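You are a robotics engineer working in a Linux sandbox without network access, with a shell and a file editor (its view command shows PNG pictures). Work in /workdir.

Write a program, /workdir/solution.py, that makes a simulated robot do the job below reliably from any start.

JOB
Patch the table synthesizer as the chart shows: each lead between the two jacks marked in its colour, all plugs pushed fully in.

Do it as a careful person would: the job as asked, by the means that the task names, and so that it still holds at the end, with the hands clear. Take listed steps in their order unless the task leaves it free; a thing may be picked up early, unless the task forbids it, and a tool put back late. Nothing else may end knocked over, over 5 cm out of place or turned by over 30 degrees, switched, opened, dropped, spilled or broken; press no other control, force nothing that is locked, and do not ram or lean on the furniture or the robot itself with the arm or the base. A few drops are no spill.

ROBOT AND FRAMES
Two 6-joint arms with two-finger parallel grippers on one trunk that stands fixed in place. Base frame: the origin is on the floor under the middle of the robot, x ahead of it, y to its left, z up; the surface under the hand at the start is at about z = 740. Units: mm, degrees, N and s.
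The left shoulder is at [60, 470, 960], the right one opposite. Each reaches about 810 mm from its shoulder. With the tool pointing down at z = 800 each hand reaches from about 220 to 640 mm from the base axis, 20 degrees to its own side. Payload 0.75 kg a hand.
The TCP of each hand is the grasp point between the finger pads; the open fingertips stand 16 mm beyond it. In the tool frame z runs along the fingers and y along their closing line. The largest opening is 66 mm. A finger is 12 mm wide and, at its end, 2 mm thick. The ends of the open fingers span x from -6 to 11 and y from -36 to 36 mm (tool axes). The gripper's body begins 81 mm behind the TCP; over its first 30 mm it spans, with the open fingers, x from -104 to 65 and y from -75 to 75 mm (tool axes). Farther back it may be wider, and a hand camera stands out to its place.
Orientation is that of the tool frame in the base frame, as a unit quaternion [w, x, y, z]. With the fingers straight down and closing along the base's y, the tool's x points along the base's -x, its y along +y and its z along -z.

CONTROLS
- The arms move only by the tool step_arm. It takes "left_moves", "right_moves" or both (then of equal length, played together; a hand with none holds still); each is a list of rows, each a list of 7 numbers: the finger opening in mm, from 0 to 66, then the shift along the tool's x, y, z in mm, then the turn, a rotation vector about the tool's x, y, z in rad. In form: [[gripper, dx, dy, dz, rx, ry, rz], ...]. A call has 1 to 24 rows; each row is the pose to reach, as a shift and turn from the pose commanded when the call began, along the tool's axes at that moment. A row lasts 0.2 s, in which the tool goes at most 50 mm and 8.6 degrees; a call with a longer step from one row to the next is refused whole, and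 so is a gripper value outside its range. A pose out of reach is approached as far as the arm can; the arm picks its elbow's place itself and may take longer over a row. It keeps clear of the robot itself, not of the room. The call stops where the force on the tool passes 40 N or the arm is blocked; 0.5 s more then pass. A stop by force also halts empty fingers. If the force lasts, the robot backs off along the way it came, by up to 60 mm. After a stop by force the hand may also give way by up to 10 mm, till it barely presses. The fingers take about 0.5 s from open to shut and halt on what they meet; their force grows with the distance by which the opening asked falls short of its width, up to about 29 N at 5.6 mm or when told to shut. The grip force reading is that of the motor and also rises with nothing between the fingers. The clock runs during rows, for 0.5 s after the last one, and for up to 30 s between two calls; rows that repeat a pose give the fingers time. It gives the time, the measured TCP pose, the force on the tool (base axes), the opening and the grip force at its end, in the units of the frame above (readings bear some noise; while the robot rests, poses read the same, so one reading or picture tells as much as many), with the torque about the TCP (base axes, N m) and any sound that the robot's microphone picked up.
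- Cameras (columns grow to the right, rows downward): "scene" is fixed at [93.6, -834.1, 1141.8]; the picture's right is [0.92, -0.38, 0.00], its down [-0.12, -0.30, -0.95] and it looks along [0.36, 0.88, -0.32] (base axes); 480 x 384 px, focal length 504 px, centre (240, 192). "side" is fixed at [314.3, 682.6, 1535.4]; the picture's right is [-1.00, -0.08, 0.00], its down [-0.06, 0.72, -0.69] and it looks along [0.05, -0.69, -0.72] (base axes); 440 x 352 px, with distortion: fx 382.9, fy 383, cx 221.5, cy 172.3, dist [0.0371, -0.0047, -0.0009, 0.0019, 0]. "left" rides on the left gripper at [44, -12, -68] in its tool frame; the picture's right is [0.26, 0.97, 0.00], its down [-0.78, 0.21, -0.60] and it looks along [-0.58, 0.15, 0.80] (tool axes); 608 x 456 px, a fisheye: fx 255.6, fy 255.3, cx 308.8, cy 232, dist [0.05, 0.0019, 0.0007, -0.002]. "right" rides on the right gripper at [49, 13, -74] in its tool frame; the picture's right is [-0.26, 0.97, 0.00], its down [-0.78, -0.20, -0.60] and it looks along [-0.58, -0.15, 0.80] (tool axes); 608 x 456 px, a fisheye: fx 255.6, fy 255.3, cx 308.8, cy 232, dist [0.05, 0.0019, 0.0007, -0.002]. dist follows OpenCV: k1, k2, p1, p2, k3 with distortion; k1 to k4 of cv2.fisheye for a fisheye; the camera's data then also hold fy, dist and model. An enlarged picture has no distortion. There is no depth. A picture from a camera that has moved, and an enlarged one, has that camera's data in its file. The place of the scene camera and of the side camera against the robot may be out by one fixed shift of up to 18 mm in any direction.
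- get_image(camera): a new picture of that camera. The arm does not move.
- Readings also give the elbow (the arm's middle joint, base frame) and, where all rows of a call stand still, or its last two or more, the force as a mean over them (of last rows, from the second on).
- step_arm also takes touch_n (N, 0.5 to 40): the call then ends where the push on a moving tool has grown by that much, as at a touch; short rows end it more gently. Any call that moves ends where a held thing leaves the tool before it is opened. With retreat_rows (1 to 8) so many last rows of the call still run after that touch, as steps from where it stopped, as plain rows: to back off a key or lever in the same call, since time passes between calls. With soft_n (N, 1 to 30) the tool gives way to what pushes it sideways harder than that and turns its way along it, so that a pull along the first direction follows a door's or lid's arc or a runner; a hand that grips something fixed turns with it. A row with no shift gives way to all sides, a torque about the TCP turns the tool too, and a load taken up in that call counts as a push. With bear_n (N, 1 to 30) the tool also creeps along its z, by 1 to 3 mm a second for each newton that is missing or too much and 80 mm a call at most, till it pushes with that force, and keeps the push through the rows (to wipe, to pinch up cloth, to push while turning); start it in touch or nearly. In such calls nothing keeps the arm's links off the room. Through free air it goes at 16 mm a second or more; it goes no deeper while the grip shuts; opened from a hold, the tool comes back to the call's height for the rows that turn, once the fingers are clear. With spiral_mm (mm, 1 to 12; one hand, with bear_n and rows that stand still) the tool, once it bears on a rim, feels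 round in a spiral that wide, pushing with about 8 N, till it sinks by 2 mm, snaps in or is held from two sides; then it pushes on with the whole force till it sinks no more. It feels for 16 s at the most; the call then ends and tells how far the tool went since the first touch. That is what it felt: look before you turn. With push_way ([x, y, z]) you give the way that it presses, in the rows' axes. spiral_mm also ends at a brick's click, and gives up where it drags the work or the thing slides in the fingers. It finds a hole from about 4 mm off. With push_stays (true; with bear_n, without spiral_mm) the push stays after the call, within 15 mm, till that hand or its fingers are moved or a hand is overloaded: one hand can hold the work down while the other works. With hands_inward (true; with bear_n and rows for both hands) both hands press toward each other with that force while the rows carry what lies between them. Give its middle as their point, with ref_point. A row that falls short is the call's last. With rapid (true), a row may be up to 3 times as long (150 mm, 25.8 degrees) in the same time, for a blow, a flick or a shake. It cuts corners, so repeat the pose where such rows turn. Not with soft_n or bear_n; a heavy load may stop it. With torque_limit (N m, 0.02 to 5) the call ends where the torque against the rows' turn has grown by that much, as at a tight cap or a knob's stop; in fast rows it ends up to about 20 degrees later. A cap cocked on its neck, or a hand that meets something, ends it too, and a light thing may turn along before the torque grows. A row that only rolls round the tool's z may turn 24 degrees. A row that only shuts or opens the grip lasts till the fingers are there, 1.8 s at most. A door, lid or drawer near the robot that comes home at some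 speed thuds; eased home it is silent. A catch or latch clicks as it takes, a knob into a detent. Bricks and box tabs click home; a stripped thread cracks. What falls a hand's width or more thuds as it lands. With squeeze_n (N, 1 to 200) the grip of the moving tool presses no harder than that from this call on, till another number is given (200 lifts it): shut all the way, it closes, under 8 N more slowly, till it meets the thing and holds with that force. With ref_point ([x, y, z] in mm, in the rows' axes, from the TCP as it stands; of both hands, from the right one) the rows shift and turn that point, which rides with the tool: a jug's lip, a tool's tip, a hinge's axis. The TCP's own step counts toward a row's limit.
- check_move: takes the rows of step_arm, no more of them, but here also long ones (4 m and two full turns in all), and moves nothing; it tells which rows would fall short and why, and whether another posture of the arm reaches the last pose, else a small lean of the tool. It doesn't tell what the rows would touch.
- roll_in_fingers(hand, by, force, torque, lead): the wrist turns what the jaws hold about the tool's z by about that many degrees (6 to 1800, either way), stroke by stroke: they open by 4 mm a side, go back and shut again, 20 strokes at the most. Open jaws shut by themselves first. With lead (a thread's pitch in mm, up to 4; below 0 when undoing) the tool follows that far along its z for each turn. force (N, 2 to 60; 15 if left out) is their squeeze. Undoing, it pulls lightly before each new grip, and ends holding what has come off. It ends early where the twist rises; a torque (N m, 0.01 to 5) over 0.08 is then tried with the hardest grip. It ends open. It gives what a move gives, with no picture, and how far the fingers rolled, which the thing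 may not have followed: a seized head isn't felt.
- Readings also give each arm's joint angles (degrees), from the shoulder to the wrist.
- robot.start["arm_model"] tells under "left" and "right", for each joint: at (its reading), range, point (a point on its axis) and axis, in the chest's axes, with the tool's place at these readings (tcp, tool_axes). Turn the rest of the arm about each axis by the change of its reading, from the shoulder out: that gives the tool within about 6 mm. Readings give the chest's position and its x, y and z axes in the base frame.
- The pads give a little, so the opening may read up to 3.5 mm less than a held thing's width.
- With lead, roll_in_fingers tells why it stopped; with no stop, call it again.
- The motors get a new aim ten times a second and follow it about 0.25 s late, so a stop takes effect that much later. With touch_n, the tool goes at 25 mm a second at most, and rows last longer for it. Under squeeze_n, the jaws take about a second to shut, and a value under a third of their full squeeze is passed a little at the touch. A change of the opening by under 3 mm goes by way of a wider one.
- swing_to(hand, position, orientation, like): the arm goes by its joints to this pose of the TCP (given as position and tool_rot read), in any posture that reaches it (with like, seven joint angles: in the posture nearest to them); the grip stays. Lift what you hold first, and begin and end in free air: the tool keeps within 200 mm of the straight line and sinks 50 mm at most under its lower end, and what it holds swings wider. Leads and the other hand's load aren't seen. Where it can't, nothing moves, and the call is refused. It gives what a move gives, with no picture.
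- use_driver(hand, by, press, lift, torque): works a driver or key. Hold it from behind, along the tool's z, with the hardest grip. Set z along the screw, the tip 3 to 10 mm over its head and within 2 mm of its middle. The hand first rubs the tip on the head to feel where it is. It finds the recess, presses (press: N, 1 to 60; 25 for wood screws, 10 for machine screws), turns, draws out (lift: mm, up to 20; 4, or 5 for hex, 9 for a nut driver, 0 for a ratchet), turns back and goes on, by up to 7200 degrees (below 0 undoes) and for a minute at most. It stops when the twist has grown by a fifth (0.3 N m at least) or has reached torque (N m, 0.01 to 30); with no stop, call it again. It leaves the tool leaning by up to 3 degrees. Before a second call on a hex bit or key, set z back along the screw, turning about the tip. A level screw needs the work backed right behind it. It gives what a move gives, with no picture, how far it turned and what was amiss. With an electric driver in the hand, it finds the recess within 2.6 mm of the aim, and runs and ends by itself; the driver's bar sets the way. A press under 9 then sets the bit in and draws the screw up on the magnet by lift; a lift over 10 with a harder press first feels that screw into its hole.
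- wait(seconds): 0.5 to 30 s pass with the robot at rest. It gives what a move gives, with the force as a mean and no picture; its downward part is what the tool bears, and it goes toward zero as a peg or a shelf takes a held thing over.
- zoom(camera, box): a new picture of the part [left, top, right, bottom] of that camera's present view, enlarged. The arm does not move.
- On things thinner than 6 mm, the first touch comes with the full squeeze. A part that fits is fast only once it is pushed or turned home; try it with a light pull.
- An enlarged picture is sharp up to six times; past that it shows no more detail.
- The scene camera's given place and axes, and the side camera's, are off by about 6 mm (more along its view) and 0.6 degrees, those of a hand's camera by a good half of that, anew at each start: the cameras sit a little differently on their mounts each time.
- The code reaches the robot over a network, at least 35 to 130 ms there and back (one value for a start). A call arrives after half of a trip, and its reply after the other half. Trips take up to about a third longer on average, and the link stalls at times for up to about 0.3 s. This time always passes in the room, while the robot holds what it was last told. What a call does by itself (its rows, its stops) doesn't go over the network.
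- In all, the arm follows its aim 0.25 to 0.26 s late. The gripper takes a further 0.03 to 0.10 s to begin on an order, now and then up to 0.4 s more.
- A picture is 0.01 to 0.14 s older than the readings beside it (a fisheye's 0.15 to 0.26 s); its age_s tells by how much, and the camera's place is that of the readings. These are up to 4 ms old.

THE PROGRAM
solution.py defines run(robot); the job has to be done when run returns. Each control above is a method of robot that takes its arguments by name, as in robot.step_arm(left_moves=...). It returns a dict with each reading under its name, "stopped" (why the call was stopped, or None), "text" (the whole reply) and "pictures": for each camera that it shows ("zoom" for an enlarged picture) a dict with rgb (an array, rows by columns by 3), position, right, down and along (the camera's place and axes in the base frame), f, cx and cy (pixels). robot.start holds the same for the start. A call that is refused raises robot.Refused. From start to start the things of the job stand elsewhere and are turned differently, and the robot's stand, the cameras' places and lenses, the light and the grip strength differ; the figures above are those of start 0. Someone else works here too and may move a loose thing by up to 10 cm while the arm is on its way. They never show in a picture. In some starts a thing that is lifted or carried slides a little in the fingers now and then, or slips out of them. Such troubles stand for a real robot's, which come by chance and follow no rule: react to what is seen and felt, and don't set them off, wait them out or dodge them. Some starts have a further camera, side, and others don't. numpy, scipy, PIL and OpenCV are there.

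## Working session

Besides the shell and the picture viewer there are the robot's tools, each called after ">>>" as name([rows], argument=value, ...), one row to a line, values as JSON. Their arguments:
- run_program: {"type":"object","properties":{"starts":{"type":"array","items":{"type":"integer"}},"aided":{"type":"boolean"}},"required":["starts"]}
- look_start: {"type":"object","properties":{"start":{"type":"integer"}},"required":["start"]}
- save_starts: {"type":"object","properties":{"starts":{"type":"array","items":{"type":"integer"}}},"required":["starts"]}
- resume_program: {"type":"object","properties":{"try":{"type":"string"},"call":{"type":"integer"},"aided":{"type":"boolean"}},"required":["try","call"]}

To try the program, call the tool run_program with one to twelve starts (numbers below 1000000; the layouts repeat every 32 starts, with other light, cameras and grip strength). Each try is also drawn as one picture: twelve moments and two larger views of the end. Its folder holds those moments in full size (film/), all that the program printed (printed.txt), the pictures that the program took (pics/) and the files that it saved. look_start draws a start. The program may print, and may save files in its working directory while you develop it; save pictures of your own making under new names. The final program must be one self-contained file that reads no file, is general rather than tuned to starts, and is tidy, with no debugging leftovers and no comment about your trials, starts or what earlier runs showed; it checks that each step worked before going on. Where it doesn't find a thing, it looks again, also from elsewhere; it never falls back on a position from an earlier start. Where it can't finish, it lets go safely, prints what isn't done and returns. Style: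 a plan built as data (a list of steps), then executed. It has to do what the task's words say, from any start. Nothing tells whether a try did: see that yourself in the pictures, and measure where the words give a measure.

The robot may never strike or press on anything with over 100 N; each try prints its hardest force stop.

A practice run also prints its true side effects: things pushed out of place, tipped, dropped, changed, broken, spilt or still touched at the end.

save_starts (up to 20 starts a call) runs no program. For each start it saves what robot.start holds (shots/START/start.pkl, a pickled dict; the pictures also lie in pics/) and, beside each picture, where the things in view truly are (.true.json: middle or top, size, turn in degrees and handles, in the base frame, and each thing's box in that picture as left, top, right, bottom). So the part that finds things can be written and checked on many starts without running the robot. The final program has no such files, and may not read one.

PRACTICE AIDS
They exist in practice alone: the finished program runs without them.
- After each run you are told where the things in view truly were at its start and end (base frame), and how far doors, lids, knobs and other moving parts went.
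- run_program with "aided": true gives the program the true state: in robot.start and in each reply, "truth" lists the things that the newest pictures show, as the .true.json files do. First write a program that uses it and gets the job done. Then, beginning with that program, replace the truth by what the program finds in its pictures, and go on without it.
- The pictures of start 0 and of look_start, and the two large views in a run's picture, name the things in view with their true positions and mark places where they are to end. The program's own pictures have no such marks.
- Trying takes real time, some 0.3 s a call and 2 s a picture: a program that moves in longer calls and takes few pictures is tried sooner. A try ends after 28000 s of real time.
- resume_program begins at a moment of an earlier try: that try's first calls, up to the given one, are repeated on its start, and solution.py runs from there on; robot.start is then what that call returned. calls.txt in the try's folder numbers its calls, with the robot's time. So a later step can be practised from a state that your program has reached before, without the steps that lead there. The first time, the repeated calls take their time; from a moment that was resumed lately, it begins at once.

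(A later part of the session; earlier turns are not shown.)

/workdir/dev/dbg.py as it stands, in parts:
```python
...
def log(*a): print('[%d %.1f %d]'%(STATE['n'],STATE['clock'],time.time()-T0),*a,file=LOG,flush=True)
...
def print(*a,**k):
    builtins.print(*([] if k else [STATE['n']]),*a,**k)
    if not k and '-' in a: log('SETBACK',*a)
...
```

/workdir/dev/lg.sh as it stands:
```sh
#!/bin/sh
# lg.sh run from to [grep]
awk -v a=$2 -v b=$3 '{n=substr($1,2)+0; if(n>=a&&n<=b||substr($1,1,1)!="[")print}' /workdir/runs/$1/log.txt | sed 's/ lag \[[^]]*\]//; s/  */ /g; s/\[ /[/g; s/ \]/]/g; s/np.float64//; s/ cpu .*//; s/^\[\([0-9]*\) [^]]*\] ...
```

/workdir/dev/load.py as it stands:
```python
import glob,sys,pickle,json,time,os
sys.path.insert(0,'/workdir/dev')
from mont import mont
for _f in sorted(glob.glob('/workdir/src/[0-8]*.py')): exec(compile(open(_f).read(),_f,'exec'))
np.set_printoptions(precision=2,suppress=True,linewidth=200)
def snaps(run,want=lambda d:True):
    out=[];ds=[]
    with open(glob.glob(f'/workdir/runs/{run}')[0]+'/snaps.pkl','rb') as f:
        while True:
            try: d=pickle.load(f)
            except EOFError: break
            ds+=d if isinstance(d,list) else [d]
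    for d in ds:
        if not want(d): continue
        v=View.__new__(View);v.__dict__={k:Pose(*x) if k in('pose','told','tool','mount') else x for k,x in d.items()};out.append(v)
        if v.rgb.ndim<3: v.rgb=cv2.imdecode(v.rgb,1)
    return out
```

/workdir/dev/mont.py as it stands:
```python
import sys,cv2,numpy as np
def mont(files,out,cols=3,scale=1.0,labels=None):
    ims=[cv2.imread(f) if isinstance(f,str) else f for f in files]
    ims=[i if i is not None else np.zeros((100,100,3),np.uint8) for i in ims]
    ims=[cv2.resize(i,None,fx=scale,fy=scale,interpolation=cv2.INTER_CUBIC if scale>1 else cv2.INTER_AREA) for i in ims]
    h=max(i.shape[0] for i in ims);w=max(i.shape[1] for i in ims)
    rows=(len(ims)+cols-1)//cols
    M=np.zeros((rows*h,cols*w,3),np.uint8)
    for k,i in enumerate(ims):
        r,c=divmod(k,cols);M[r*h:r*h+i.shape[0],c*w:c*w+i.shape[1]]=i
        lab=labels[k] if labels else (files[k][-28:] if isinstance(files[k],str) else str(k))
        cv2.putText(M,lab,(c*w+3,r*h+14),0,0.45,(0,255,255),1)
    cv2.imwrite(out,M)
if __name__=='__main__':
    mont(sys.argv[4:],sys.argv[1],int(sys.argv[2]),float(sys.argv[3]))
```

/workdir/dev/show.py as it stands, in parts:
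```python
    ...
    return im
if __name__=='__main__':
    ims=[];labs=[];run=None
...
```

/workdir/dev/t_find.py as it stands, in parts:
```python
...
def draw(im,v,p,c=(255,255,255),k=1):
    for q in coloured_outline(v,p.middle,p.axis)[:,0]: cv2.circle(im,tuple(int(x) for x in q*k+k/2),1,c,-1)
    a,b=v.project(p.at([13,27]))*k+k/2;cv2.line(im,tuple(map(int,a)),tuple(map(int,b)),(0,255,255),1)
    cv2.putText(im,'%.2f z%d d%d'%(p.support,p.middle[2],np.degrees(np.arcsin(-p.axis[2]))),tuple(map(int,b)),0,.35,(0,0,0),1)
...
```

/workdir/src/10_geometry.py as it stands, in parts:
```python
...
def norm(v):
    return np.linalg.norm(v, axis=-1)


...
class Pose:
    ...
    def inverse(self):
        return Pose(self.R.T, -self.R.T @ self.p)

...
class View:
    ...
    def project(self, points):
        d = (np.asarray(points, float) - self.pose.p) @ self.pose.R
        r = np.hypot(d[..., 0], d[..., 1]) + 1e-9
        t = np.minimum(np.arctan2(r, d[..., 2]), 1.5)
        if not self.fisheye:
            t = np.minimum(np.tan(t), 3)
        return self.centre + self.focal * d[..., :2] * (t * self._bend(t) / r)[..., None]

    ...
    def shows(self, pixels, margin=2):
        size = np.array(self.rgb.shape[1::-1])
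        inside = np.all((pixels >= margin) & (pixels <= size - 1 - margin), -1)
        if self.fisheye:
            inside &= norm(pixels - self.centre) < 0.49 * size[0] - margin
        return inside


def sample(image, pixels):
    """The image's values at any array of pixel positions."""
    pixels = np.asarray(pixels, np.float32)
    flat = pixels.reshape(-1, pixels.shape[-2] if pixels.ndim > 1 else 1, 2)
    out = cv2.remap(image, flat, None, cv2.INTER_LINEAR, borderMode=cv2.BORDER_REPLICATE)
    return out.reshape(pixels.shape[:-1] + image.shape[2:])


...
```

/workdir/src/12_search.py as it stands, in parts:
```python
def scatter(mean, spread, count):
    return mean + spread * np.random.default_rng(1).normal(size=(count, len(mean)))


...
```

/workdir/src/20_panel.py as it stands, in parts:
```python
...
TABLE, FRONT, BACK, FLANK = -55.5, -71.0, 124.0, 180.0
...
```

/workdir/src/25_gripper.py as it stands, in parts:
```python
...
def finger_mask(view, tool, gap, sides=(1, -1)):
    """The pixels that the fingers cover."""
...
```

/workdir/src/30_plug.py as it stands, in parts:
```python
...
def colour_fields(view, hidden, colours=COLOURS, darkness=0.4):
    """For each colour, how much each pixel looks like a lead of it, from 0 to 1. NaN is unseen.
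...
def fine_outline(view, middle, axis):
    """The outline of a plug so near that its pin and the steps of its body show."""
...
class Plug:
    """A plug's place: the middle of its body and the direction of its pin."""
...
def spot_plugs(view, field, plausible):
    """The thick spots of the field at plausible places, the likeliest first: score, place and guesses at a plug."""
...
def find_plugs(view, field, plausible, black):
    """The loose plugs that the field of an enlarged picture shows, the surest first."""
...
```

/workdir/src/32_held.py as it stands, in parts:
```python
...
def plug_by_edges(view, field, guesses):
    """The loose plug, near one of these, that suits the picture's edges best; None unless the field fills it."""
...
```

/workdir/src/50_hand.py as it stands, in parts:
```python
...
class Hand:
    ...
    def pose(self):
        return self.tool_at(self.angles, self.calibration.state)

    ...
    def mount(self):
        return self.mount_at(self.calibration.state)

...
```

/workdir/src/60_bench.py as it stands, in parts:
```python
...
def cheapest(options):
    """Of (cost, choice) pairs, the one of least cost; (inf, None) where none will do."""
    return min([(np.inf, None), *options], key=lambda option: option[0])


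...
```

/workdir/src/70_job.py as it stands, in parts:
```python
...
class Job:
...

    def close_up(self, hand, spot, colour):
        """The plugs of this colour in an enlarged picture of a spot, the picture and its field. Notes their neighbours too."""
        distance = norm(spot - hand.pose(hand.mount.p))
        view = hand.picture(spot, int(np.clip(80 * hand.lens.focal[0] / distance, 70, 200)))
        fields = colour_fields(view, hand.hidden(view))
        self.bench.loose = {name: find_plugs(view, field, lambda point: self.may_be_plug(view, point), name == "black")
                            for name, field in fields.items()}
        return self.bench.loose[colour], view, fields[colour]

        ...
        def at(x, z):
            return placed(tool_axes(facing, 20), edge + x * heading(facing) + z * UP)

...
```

View /workdir/view/a.png

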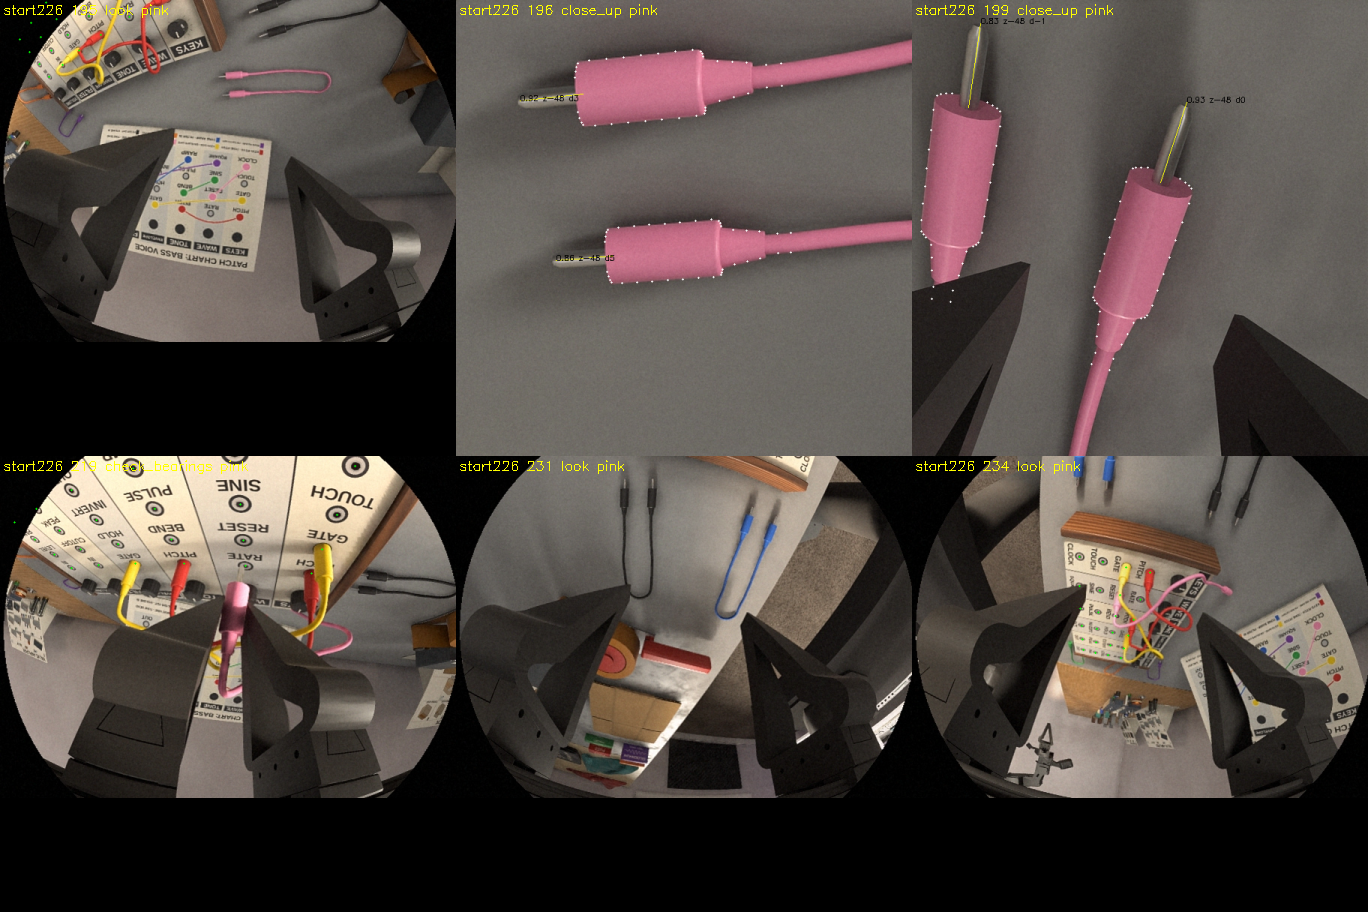

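```bash
cd /workdir/dev; sed -n 262,276p ../src/70_job.py; W=190 sh lg.sh 026_start236 709 735 "move|SETB|TEXT|bearings" | head -40; echo; W=190 sh lg.sh 026_start228 415 421 "move|SETB|TEXT|bearings"; echo; grep bearings ../runs/026_start235/log.txt | sed 's/.*panel//;' | awk '{print NR": "$0}' | awk 'NR%6==0' | tr '\n' ' ' | cut -c1-1500
```

```text
        return self.held_plug(hand, held_at(SLANT))

    def draw_up(self, hand):
        """Pulls the held plug out of a jack, in short steps since it jams unless the pull is straight."""
        start, heard, force, height = hand.pose, set(hand.heard), 2, 0
        self.calibration.allow_shift(1)
        while height < PIN - BODY:
            if force > 34:
                raise Setback("the plug is stuck")
            wiggle = 2.5 * (force > 6) * heading(35 * force)
            hand.move(start.shifted((height + 6) * UP), pace=3, push=min(force, 22) * UP + wiggle, squeeze_n=200)
            self.check_grip(hand)
            before, height = height, hand.pose(GRIP)[2] - start(GRIP)[2]
            force += 4 * (height < before + 2)
        hand.move(start.shifted(40 * UP), pace=15)
710 l move [-29. 511.7 179.5] err [0.1 -0.3 -4.9] [-0.6 0.4 0.] F [3.9, -0.7, -0.9] gap 66.0 0.0 strain 0.0 {'rest': 1}
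711 r move [38.1 -154.1 38.7] err [-0.6 1.8 -0.5] [0. 0.4 0.1] F [-3.4, -1.1, 1.6] gap 20.7 0.0 strain 0.0 {'rest': 1, 'opening': 21}
712 r bearings True [0.1 0.3 -0.3] [0.06 -0.03 0.05] (0.5, 1.5) panel [465.8 -47.2 794.7] 11.27
713 r move [49.3 -135.8 12.6] err [-0.7 0.6 0.2] [0.2 -0.1 0.1] F [-4.2, -2.0, 1.8] gap 20.7 0.1 strain 0.0 {'pace': 8, 'push': array([0., 0., 0.])}
714 r move [50.1 -135.7 12.2] err [0. 0. 0.] [0. 0. 0.] F [-5.6, -3.6, 2.6] gap 10.8 24.3 strain 0.0 {'opening': 0, 'squeeze_n': 200}
715 r move [49.1 -136.3 11.9] err [-0.9 -0.5 -6.3] [-0.4 0.3 0.1] F [5.4, 3.5, -11.0] gap 10.8 23.7 strain 0.0 {'pace': 3, 'push': array([0., 0., 2.]), 'squeeze_n': 200}
716 r move [49.4 -136.5 12.6] err [-0.6 -0.7 -5.2] [-0.3 0.4 0.3] F [4.3, 0.9, -13.2] gap 10.8 24.3 strain 0.0 {'pace': 3, 'push': array([0., 0., 6.]), 'squeeze_n': 200}
717 r move [49.6 -136.5 12.9] err [-0.4 -0.7 -5.7] [-0.2 0.4 0.] F [4.4, 1.4, -12.2] gap 10.8 24.1 strain 0.0 {'pace': 3, 'push': array([2.46, -0.43, 10.]), 'squeeze_n': 200}
718 r move [49.6 -136.5 13.1] err [-0.4 -0.7 -5.8] [-0.2 0.4 0.] F [8.4, 0.5, -13.6] gap 10.8 24.0 strain 0.0 {'pace': 3, 'push': array([-1.61, 1.92, 14.]), 'squeeze_n': 200}
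719 r move [49.6 -136.4 13.8] err [-0.4 -0.7 -5.4] [-0.1 0.4 -0.] F [4.3, 2.1, -14.7] gap 10.8 23.7 strain 0.0 {'pace': 3, 'push': array([-0. , -2.5, 18.]), 'squeeze_n': 200}
720 r move [51.2 -134.9 16.8] err [1.2 0.8 -3.] [0. 0.3 0.2] F [0.0, -2.3, -13.1] gap 10.8 24.0 strain 0.0 {'pace': 3, 'push': array([1.61, 1.92, 22.]), 'squeeze_n': 200}
721 r move [51.5 -134.4 17.4] err [1.5 1.3 -5.4] [0.1 0.4 0.] F [-1.2, -0.5, -12.9] gap 10.8 24.3 strain 0.0 {'pace': 3, 'push': array([1.61, 1.92, 22.]), 'squeeze_n': 200}
722 r move [51.3 -134.2 18.] err [1.2 1.5 -5.4] [0.1 0.3 0.3] F [8.1, 2.3, -13.2] gap 10.8 23.5 strain 0.0 {'pace': 3, 'push': array([-2.46, -0.43, 22.]), 'squeeze_n': 200}
723 r move [52. -134.4 19.2] err [1.9 1.3 -4.8] [0.3 0.3 0.1] F [0.3, 2.1, -11.1] gap 10.8 24.4 strain 0.0 {'pace': 3, 'push': array([2.17, -1.25, 22.]), 'squeeze_n': 200}
724 r move [52. -133.6 20.6] err [2. 2. -4.7] [0.3 0.3 0.1] F [6.9, 1.5, -13.0] gap 10.8 24.0 strain 0.0 {'pace': 3, 'push': array([-0.86, 2.35, 22.]), 'squeeze_n': 200}
724 SETBACK patch black - the plug is stuck
726 TEXT heard: pop
726 r move [58.9 -131.3 53.9] err [6.3 2.2 27.1] [0.6 -3.1 0.2] F [-1.9, -0.4, 0.5] gap 10.8 23.6 strain 0.0 {'pace': 3, 'push': array([0., 0., 2.]), 'squeeze_n': 200}
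727 r move [52.4 -134.9 60.9] err [0.3 -1.3 0.3] [0.1 -0.3 0.1] F [-0.5, 0.7, -2.1] gap 10.8 23.8 strain 0.0 {'pace': 15}
728 r move [52. -134.8 82.1] err [-0.4 0.1 1.4] [-0.2 0.1 0.1] F [-0.4, 0.2, -3.3] gap 10.8 23.8 strain 0.0 
729 r move [52.4 -134.2 102.3] err [-0. 0.7 1.9] [-0. -0.1 0.4] F [0.5, 0.0, -2.8] gap 10.8 24.6 strain 0.0 
730 r move [52.6 -134.9 121.1] err [0.2 -0. 1.1] [0.1 -0.2 0.1] F [-0.5, -0.5, -2.5] gap 10.8 23.6 strain 0.0 
731 r move [46.8 -144.8 121.6] err [-0.2 0.1 1.3] [0.2 -0.2 -0.1] F [0.3, 0.2, -3.0] gap 10.8 23.6 strain 0.0 
732 r move [41.8 -155.4 122.1] err [0.2 -0.3 1.7] [0. -0. -0.2] F [0.7, 0.3, -2.8] gap 10.8 24.1 strain 0.0 
733 r move [35.9 -165.6 121.] err [-0.4 -0.2 0.4] [0. -0.2 -0.1] F [-0.2, -0.3, -2.8] gap 10.8 24.0 strain 0.0 
734 r move [31.2 -175. 122.4] err [0.1 0.8 1.7] [0.4 -0.3 0.2] F [0.5, -0.7, -2.5] gap 10.8 24.3 strain 0.0 
735 r move [25.7 -185.3 122.1] err [-0. 1. 1.4] [-0.1 -0.2 -0.] F [0.1, -0.5, -3.3] gap 10.8 24.1 strain 0.0 

415 l move [-32.1 -63.2 129.1] err [-0.8 -0.2 1.] [0.2 -0.2 -0.3] F [0.6, -0.3, -2.4] gap 20.5 0.1 strain 0.0 {'pace': 25}
416 l move [-190.2 426.2 180.1] err [-0.9 -0.4 -3.9] [-1.3 0.3 -0.1] F [3.4, -0.3, 0.4] gap 20.5 0.1 strain 0.0 {'rest': 1}
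417 r move [0.9 -90. 39.] err [3. -2.1 -5.2] [-0.3 0.3 0.] F [-2.8, -3.6, 1.9] gap 20.5 0.0 strain 0.0 {'rest': 1, 'opening': 21}
418 r bearings True [-1.2 -0.1 0.1] [0.23 0.2 -0.23] (0.5, 1.5) panel [498.9 11.5 795.2] -3.58
419 r move [21.1 -84.5 17.1] err [1.1 -1.3 -0.3] [-0.4 -0. 0.1] F [-4.3, -3.8, 1.6] gap 20.5 0.1 strain 0.0 {'pace': 8, 'push': array([0., 0., 0.])}
420 r move [22. -83.2 17.8] err [0. 0. 0.] [0. 0. 0.] F [-0.5, -1.5, 1.2] gap 0.0 25.5 strain 0.0 {'opening': 0, 'squeeze_n': 200}
420 SETBACK patch blue - the fingers stand 0.0 mm apart, which is not a plug

6:  [504.4  -4.9 795.6] 8.53 12:  [507.3   0.3 796.1] 8.41 18:  [506.1   1.4 796. ] 8.59 24:  [507.9   0.2 795.9] 8.66 30:  [508.   -0.2 795.5] 8.64 36:  [508.3   0.1 795.6] 8.51 42:  [508.2  -0.1 795.6] 8.65 48:  [507.2  -0.4 795.7] 8.64 54:  [514.2   6.  795.7] 5.95 60:  [513.1   5.8 795.8] 5.92 66:  [513.1   5.2 795.8] 6.08 72:  [513.2   5.3 795.9] 6.01 78:  [513.8   5.5 796. ] 6.02 84:  [513.2   5.4 795.9] 6.01 90:  [513.5   5.6 796. ] 5.98 96:  [513.6   5.9 796. ] 5.92 102:  [513.8   5.6 796.1] 6.02 108:  [513.4   5.4 796.1] 5.97 114:  [513.6   5.6 796.1] 6.05 120:  [513.4   5.7 796. ] 5.98 
```

```bash
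cd /workdir/dev; W=190 sh lg.sh 026_start235 453 512 "move|SETB|TEXT|bearings" | sed -n '1,16p;38,70p'
```

```text
454 r move [-234.6 -420.5 183.6] err [0.5 -1.6 0.4] [0.6 -0.5 0.2] F [3.3, 0.7, 1.0] gap 65.7 0.1 strain 0.0 {'rest': 1}
455 l move [-62.2 39.3 41.8] err [1.6 2. 2.5] [0.6 -0.9 0.1] F [-2.6, 3.5, 1.3] gap 21.1 0.0 strain 0.0 {'rest': 1, 'opening': 21}
456 l bearings True [-0.6 0.7 0.] [-0.02 0.03 -0.04] (0.5, 1.5) panel [507.9 -0.5 795.7] 8.53
457 l move [-41.5 25.8 12.8] err [2.9 -0.2 0.4] [0.2 -0.4 0.2] F [-2.8, 3.5, 1.9] gap 21.1 0.0 strain 0.0 {'pace': 8, 'push': array([0., 0., 0.])}
458 l move [-43.6 25.1 11.1] err [0.9 -0.9 -1.3] [0. 0.2 0.1] F [3.7, -4.8, -2.5] gap 21.1 0.0 strain 0.0 {'pace': 8, 'push': array([-2. , 0.12, -1.])}
459 l move [-43.3 25.4 11.3] err [0. 0. 0.] [0. 0. 0.] F [3.2, -4.8, 0.7] gap 10.5 32.9 strain 0.0 {'opening': 0, 'squeeze_n': 200}
460 l move [-43.5 25.9 12.1] err [-0.2 0.5 -5.1] [0.3 0.2 -0.2] F [1.9, -2.2, -7.5] gap 10.2 33.4 strain 0.0 {'pace': 3, 'push': array([0., 0., 2.]), 'squeeze_n': 200}
461 l move [-43.4 25.8 12.6] err [-0. 0.3 -5.5] [0.4 0.2 0.] F [3.0, -3.0, -7.5] gap 10.2 33.0 strain 0.0 {'pace': 3, 'push': array([0., 0., 6.]), 'squeeze_n': 200}
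462 l move [-43.1 25.7 13.9] err [0.2 0.2 -4.7] [0.3 0.2 0.4] F [-1.4, -4.7, -11.7] gap 10.2 33.0 strain 0.0 {'pace': 3, 'push': array([2.46, -0.43, 10.]), 'squeeze_n': 200}
463 l move [-43.3 25.4 14.2] err [-0. -0.1 -5.7] [0.5 0.2 -0.1] F [2.4, -3.8, -13.1] gap 10.2 32.9 strain 0.0 {'pace': 3, 'push': array([-1.61, 1.92, 14.]), 'squeeze_n': 200}
464 l move [-42.5 25.1 15.3] err [0.8 -0.4 -4.9] [0.5 0.1 -0.2] F [-4.9, 2.8, -13.4] gap 10.2 33.3 strain 0.0 {'pace': 3, 'push': array([-0. , -2.5, 18.]), 'squeeze_n': 200}
465 l move [-41.7 24.8 16.6] err [1.5 -0.7 -4.7] [0.4 0.1 0.1] F [-3.3, -2.7, -14.1] gap 10.2 32.8 strain 0.0 {'pace': 3, 'push': array([1.61, 1.92, 22.]), 'squeeze_n': 200}
466 l move [-42.2 24.5 17.1] err [1. -1. -5.5] [0.5 -0.1 -0.] F [-1.6, 2.1, -14.1] gap 10.2 32.9 strain 0.0 {'pace': 3, 'push': array([-2.46, -0.43, 22.]), 'squeeze_n': 200}
467 l move [-39.9 23.2 19.7] err [3.4 -2.3 -3.4] [0.4 -0.1 -0.4] F [-1.9, 1.2, -12.5] gap 10.5 33.0 strain 0.0 {'pace': 3, 'push': array([2.17, -1.25, 22.]), 'squeeze_n': 200}
468 TEXT heard: pop
468 l move [-31.3 11.2 70.4] err [11.4 -13.4 44.3] [-4.1 -2.9 -0.2] F [2.2, -5.4, -1.5] gap 10.2 32.5 strain 0.0 {'pace': 3, 'push': array([2.17, -1.25, 22.]), 'squeeze_n': 200}
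493 l move [-43.6 25.6 12.1] err [-0.6 0.6 0.6] [0.3 -0.1 -0.2] F [-0.2, -0.1, 12.3] gap 10.5 33.2 strain 0.1 {'pace': 3, 'push': array([0, 0, -10])}
494 l move [-43.6 25.5 12.3] err [0.1 -0.1 0.1] [0. -0. -0.1] F [-0.8, 1.7, 2.6] gap 10.5 32.8 strain 0.1 {'push': array([0., 0., 0.])}
495 l move [-43.7 25.6 12.1] err [0. 0. 0.] [0. 0. 0.] F [-0.4, 0.2, -0.4] gap 20.5 0.1 strain 0.1 {'opening': 21}
496 l move [-96.6 57.5 105.5] err [-0.2 0.4 -2.5] [0.2 0.1 -0.] F [0.5, -0.3, -1.8] gap 20.5 0.1 strain 0.0 {'pace': 25}
498 l move [29.7 228.3 137.8] err [0.6 -0.3 -0.3] [-0.4 0.5 -0.1] F [0.1, -1.0, 1.9] gap 65.7 0.1 strain 0.0 {'rest': 1, 'opening': 66}
501 l move [3.4 155.4 44.4] err [-0.6 -2. 0.2] [-0. 0.2 0.] F [1.5, -1.0, 1.6] gap 31.6 0.1 strain 0.0 {'rest': 1, 'opening': 32}
503 l move [-1. 154.6 28.1] err [0.2 0.2 -3.] [0.4 0.1 -0.2] F [-0.9, 1.6, 1.0] gap 20.5 0.1 strain 0.0 {'opening': 21, 'pace': 12}
504 l move [-3.8 155.9 12.2] err [-0.5 0.1 -1.] [-0. -0. 0.2] F [0.5, -1.2, 2.2] gap 20.5 0.1 strain 0.0 {'pace': 8, 'push': array([0., 0., 0.])}
506 l move [-4.1 156.5 11.1] err [0. 0. 0.] [0. 0. 0.] F [-2.7, 3.3, 3.1] gap 10.8 32.7 strain 0.0 {'opening': 0, 'squeeze_n': 200}
507 l move [-4.9 156.4 41.1] err [-1.8 0.7 -5.] [0.1 0.3 0.1] F [0.2, -0.2, -3.2] gap 10.8 33.2 strain 0.0 {'pace': 20}
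509 TEXT heard: pop
510 l move [7.7 -71.4 56.9] err [1.5 4. -0.7] [0.4 -0.2 0.3] F [0.5, 0.5, 1.6] gap 10.8 33.1 strain 0.0 {'rest': 1, 'pace': 32}
511 l bearings False [0. 0. 0.] [0. 0. 0.] (0.5, 1.5) panel [508.1 -0.2 795.7] 8.63
512 l move [-68.3 39.2 189.2] err [0.4 -0.5 -2.1] [0.2 -0.2 -0.3] F [2.2, -2.7, -2.1] gap 10.8 32.3 strain 0.0 {'rest': 1}
```

```bash
cd /workdir/dev; cat ../src/15_outline.py ../src/12_search.py; cat > t_sight.py <<'E'
from load import *
import re
def cases(runs,colours):
    for f in sorted(sum((glob.glob(f'/workdir/runs/{r}/log.txt') for r in runs),[])):
        run=f.split('/')[-2];want={}
        for l in open(f):
            m=re.match(r'\[(\d+) .*<< sight \[\w, Plug\(\[(.*?)\] \[(.*?)\].*?\), (\w+)\] -> (.*) cpu',l)
            if m and m[4] in colours: want[int(m[1])]=(Plug(np.array(m[2].split(),float),np.array(m[3].split(),float)),m[4],m[5])
        if want:
            for v in snaps(run,lambda d:d['n'] in want and d['by']=='close_up'): yield (run,v,*want[v.n])
def hid(v): return finger_mask(v,v.pose@v.mount.inverse(),v.gap)|~v.shows(np.stack(np.indices(v.rgb.shape[:2])[::-1],-1))
if __name__=='__main__':
    ims=[];labs=[]
    for run,v,plug,c,res in cases(sys.argv[2:],sys.argv[1].split(',')):
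        f=colour_fields(v,hid(v),[c])[c]
        found=find_plugs(v,f,lambda p:True,c=='black')
        seen=cheapest((norm(near.middle-plug.middle)-40*near.support,near) for near in found)[1]
        p=plug_by_edges(v,f*0+1,[plug,seen or plug])
        px=v.project(p.at(np.linspace(-10,10,60))+scatter(np.zeros(3),2.5,60))
        ins=np.nan_to_num(sample(f,px),nan=.5).mean();col=np.median(sample(np.float32(v.rgb),px),0)
        lab='%s %d s%.2f in%.2f'%(run.replace('_start','/'),v.n,p.support,ins)
        print(lab,col.round(),p.middle.round(),res[:30],flush=True)
        if res.startswith('None') or ins<.6 or p.support<.42:
            im=v.rgb[...,::-1].copy()
            for q in fine_outline(v,p.middle,p.axis)[:,0]: cv2.circle(im,tuple(int(round(x)) for x in q),2,(255,255,0),-1)
            ims.append(im);labs.append(lab)
    mont(ims[:30],'/workdir/view/a.png',6,.45,labs)
E
timeout 570 python3 t_sight.py black "020_*" "021_*" "022_*" "026_*" > /tmp/sb.txt; wc -l /tmp/sb.txt; awk '{print $3}' /tmp/sb.txt | sort | uniq -c | tr '\n' ' '; grep None /tmp/sb.txt
```

```text
def slopes_of(function, values, steps):
    """How the function's outputs change with each of the values."""
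    base = function(values)
    return np.stack([(function(values + step) - base) / step.sum() for step in np.diag(steps)], -1)


def contrast(field, pairs, tolerance):
    """How much higher the field is so many mm inside each outline than outside it. NaN is unseen.

    An outline is made of pairs of pixels: a point on it and one that lies 1 mm outside.
    """
    points, outward = pairs[..., 0, :], (pairs[..., 1, :] - pairs[..., 0, :]) * tolerance
    return np.nan_to_num(sample(field, points - outward) - sample(field, points + outward), nan=0.2).mean(-1)


def find_edges(field, pairs, reach):
    """How far outward of each point (in pixels) the field drops most, and by how much."""
    shape, pairs = pairs.shape[:-2], pairs.reshape(-1, 2, 2)
    outward = pairs[:, 1] - pairs[:, 0]
    step = np.maximum(0.5, norm(outward) * reach / 10)[:, None]
    places = np.arange(-15, 16)
    profile = sample(field, pairs[:, :1] + unit(outward)[:, None] * (step * places)[..., None])
    drop = np.nan_to_num(profile[:, :-6] + profile[:, 1:-5] + profile[:, 2:-4]
                         - profile[:, 4:-2] - profile[:, 5:-1] - profile[:, 6:]) / 3
    offsets, rows = step * places[3:-3], np.arange(len(pairs))
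    nearness = np.exp(-0.7 * (offsets / (1 + reach * norm(outward)[:, None])) ** 2)
    best = 1 + np.argmax((drop * nearness)[:, 1:-1], 1)
    before, top, after = drop[rows, best - 1], drop[rows, best], drop[rows, best + 1]
    vertex = np.clip(0.5 * (after - before) / np.maximum(2 * top - before - after, 1e-4), -1, 1)
    return (offsets[rows, best] + vertex * step[:, 0]).reshape(shape), top.reshape(shape)


def fit_outline(outline, field, starts, spread, reaches):
    """From each start, fits values so that outline(values) lies on the field's edges."""
    information, values = np.diag(1 / np.square(spread)), starts
    for reach in reaches:
        pairs = outline(values)
        outward = pairs[..., 1, :] - pairs[..., 0, :]
        offsets, drops = find_edges(field, pairs, reach)
        slopes = slopes_of(lambda v: np.sum(outline(v)[..., 0, :] * unit(outward), -1), values, np.multiply(spread, 1e-3))
        weights = np.clip(3 * drops - 0.4, 0, 1) / (0.5 + (norm(outward) * reach / 5) ** 2 + offsets ** 2)
        weighted = np.swapaxes(slopes * weights[..., None], -1, -2)
        pull = weighted @ offsets[..., None] + information @ (starts - values)[..., None]
        values = values + np.linalg.solve(information + weighted @ slopes, pull)[..., 0]
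    return values


def scatter(mean, spread, count):
    return mean + spread * np.random.default_rng(1).normal(size=(count, len(mean)))


def evolve(score, guesses, tolerances, brood):
    """Breeds guesses toward the best score(guesses, tolerance) as the tolerance shrinks."""
    rng = np.random.default_rng(0)
    for stage, tolerance in enumerate(tolerances):
        scores = score(guesses, tolerance)
        best = guesses[np.argsort(-scores)[:brood // (stage + 3)]]
        a, b, c = best[rng.integers(len(best), size=(3, brood))]
        guesses = np.r_[best, a + (b - c) * rng.uniform(0.1, 0.8, (brood, 1))]
    return best[:4].mean(0), scores.max()


128 /tmp/sb.txt
      2 s0.27       1 s0.29       1 s0.30       1 s0.31       1 s0.32       2 s0.33       1 s0.34       3 s0.36       1 s0.38       1 s0.39       2 s0.40       2 s0.41       1 s0.42       6 s0.43       7 s0.44       5 s0.45       5 s0.46       6 s0.47       4 s0.48       9 s0.49       5 s0.50       8 s0.51       6 s0.52       3 s0.53       4 s0.54       6 s0.55       7 s0.56      10 s0.57       4 s0.58       3 s0.59       1 s0.60       1 s0.61       2 s0.62       3 s0.63       2 s0.64       1 s0.68       1 s0.69 021/130 161 s0.43 in0.00 [174. 167. 157.] [-47. -81.  -6.] None
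021/130 185 s0.30 in0.04 [175. 176. 179.] [-59.  82.  42.] None
021/130 270 s0.44 in0.00 [186. 176. 164.] [ 28. 140.  13.] None
021/130 930 s0.33 in0.08 [138. 139. 140.] [47. 90. 30.] None
021/130 969 s0.53 in0.48 [69. 65. 26.] [ 60. -30.  14.] None
021/130 1035 s0.33 in0.20 [133. 128. 127.] [-27. -89.   9.] None
026/236 634 s0.27 in0.43 [54. 49. 44.] [ 113. -194.  -31.] None
026/236 662 s0.27 in0.45 [53. 46. 41.] [ 112. -196.  -29.] None
```

View /workdir/view/a.png

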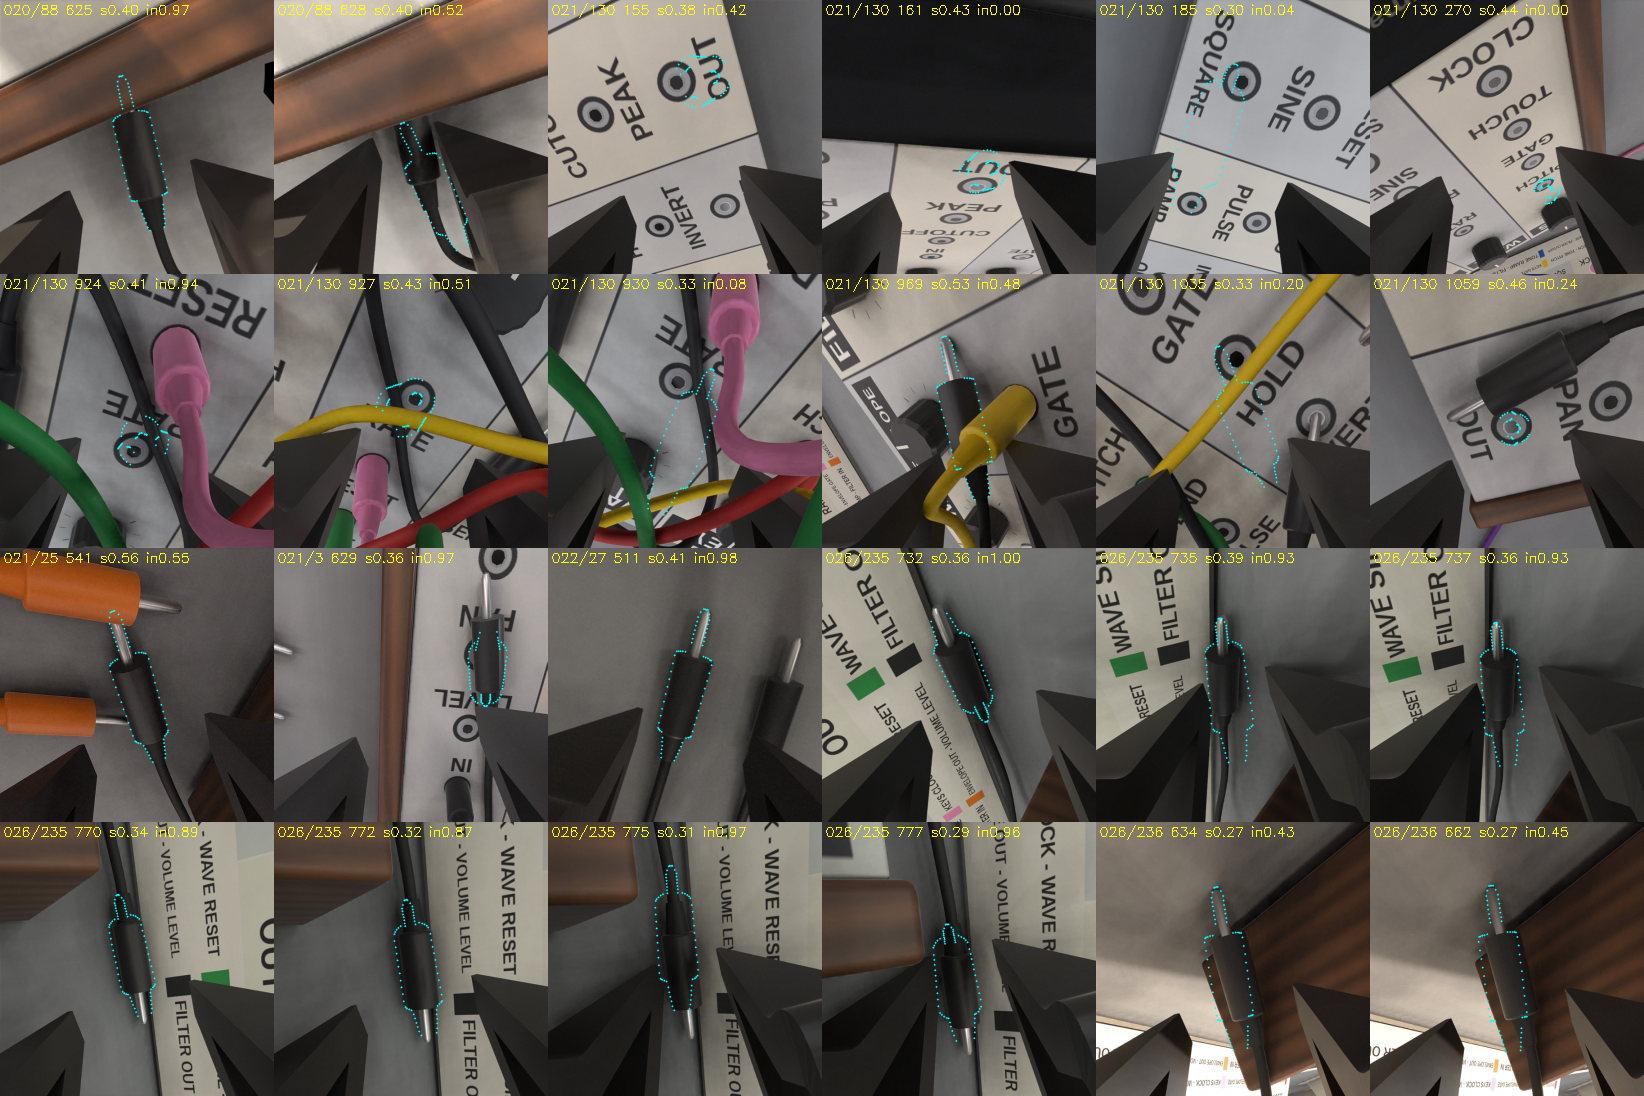

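```bash
cd /workdir/dev; python3 - <<'E'
from load import *
ims=[];labs=[]
for v in snaps('026_start31',lambda d:d['n'] in (19,339,341,347,460,1160)):
    g=cv2.GaussianBlur(np.float32(v.rgb),(0,0),.7)
    m=np.minimum(g[...,0],g[...,2])-g[...,1]
    ims+=[v.rgb[...,::-1].copy(),cv2.cvtColor(np.uint8(np.clip(m*20,0,255)),cv2.COLOR_GRAY2BGR)];labs+=[str(v.n)]*2
    if v.n==19: print(v.rgb[325,402:430].tolist())
    if v.n==1160: print(v.rgb[130,225:345:4].tolist())
mont(ims,'/workdir/view/a.png',4,.75,labs)
E
```

```text
[[249, 236, 214], [250, 234, 211], [246, 230, 207], [236, 219, 198], [232, 210, 192], [231, 202, 187], [239, 194, 191], [238, 185, 199], [255, 214, 237], [255, 240, 253], [255, 253, 255], [255, 254, 255], [252, 254, 255], [253, 254, 252], [253, 255, 255], [255, 255, 255], [254, 254, 254], [254, 255, 253], [255, 255, 255], [255, 255, 255], [255, 255, 255], [254, 252, 252], [218, 188, 183], [189, 161, 150], [206, 181, 165], [213, 188, 172], [226, 200, 184], [238, 214, 196]]
[[236, 208, 191], [234, 206, 189], [228, 202, 185], [221, 194, 180], [217, 188, 174], [212, 179, 164], [254, 255, 253], [255, 254, 255], [255, 255, 255], [255, 255, 255], [254, 254, 254], [254, 254, 254], [255, 255, 255], [254, 254, 254], [252, 254, 254], [254, 254, 254], [255, 254, 255], [255, 253, 255], [253, 242, 252], [255, 236, 255], [254, 226, 255], [255, 217, 247], [252, 202, 232], [255, 194, 224], [254, 175, 202], [255, 157, 181], [247, 142, 163], [236, 134, 152], [246, 168, 179], [111, 100, 92]]
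```

View /workdir/view/a.png

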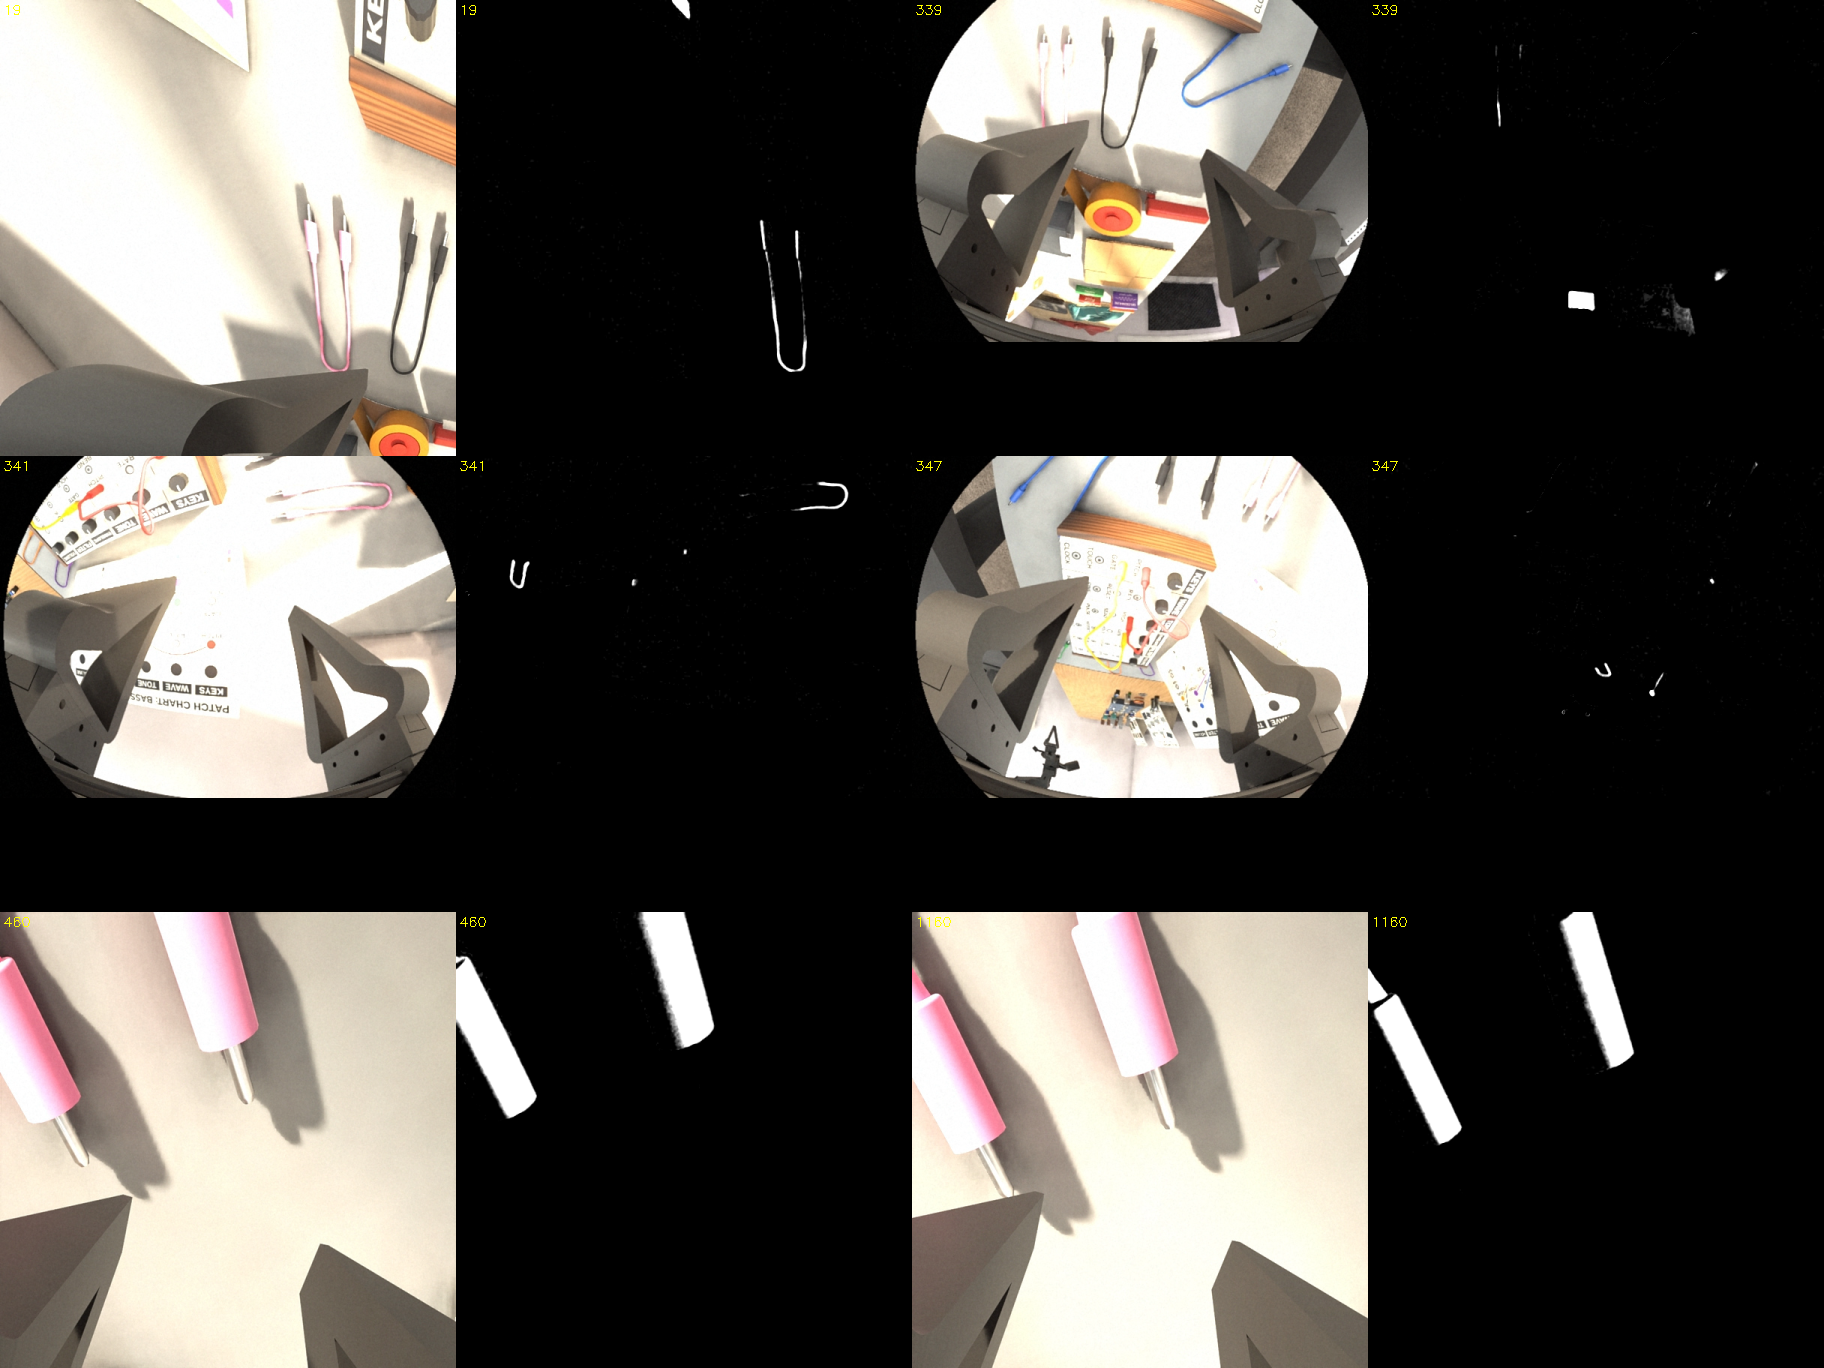

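```bash
cd /workdir; cp -r src old/src8; cd dev; cat > t_glare.py <<'E'
from t_sight import *
old_fields=colour_fields
def grown(view,field):
    def square(pixels): return np.ones((int(pixels) // 2 * 2 + 3,) * 2)
    scale=view.focal[0] / (view.pose.p[2] - TABLE)
    burnt=np.uint8(np.median(cv2.GaussianBlur(view.rgb,(0,0),.7),2)>243)
    burnt-=cv2.morphologyEx(burnt,cv2.MORPH_OPEN,square(14*scale))
    labels=cv2.connectedComponents(burnt)[1]
    seeds=cv2.dilate(np.uint8(field>.5),np.ones((5,5)))
    touch=np.bincount(labels.ravel(),seeds.ravel());area=np.bincount(labels.ravel())
    ok=touch>np.sqrt(area)*.7;ok[0]=0
    g=np.maximum(field,ok[labels]).astype(np.float32)
    return g
if __name__=='__main__':
    run,c=sys.argv[1:3];ns=list(map(int,sys.argv[3:]));ims=[];labs=[]
    for v in snaps(run,lambda d:d['n'] in ns):
        f=grown(v,colour_fields(v,hid(v),[c])[c]);g=cv2.cvtColor(np.uint8(np.nan_to_num(f,nan=.3)*255),cv2.COLOR_GRAY2BGR)
        for s,p,_ in spot_plugs(v,f,lambda p:-230<p[0]<320 and abs(p[1])<520)[:5]:
            u=tuple(int(x) for x in v.project(p));cv2.circle(g,u,9,(0,0,255),1);cv2.putText(g,'%.2f'%s,u,0,.5,(0,255,0))
        im=v.rgb[...,::-1].copy()
        if not v.fisheye:
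            from t_find import draw
            for p in find_plugs(v,f,lambda p:True,False): draw(g,v,p);print(v.n,p.middle,p.axis,p.support)
        ims+=[im,g];labs+=[str(v.n)]*2
    mont(ims,'/workdir/view/a.png',4,.7,labs)
E
python3 t_glare.py 026_start31 pink 19 339 341 347 460 1160
```

```text
19 [185.25 273.15 -48.69] [-0.01 -1.    0.06] 0.408653886780511
460 [187.26 272.12 -51.55] [ 0.03 -1.   -0.03] 0.5502665752933084
1160 [149.81 271.77 -49.81] [ 0.03 -1.   -0.04] 0.6026684840286468
1160 [187.19 273.06 -50.08] [ 0.04 -1.   -0.07] 0.5872093650198527
```

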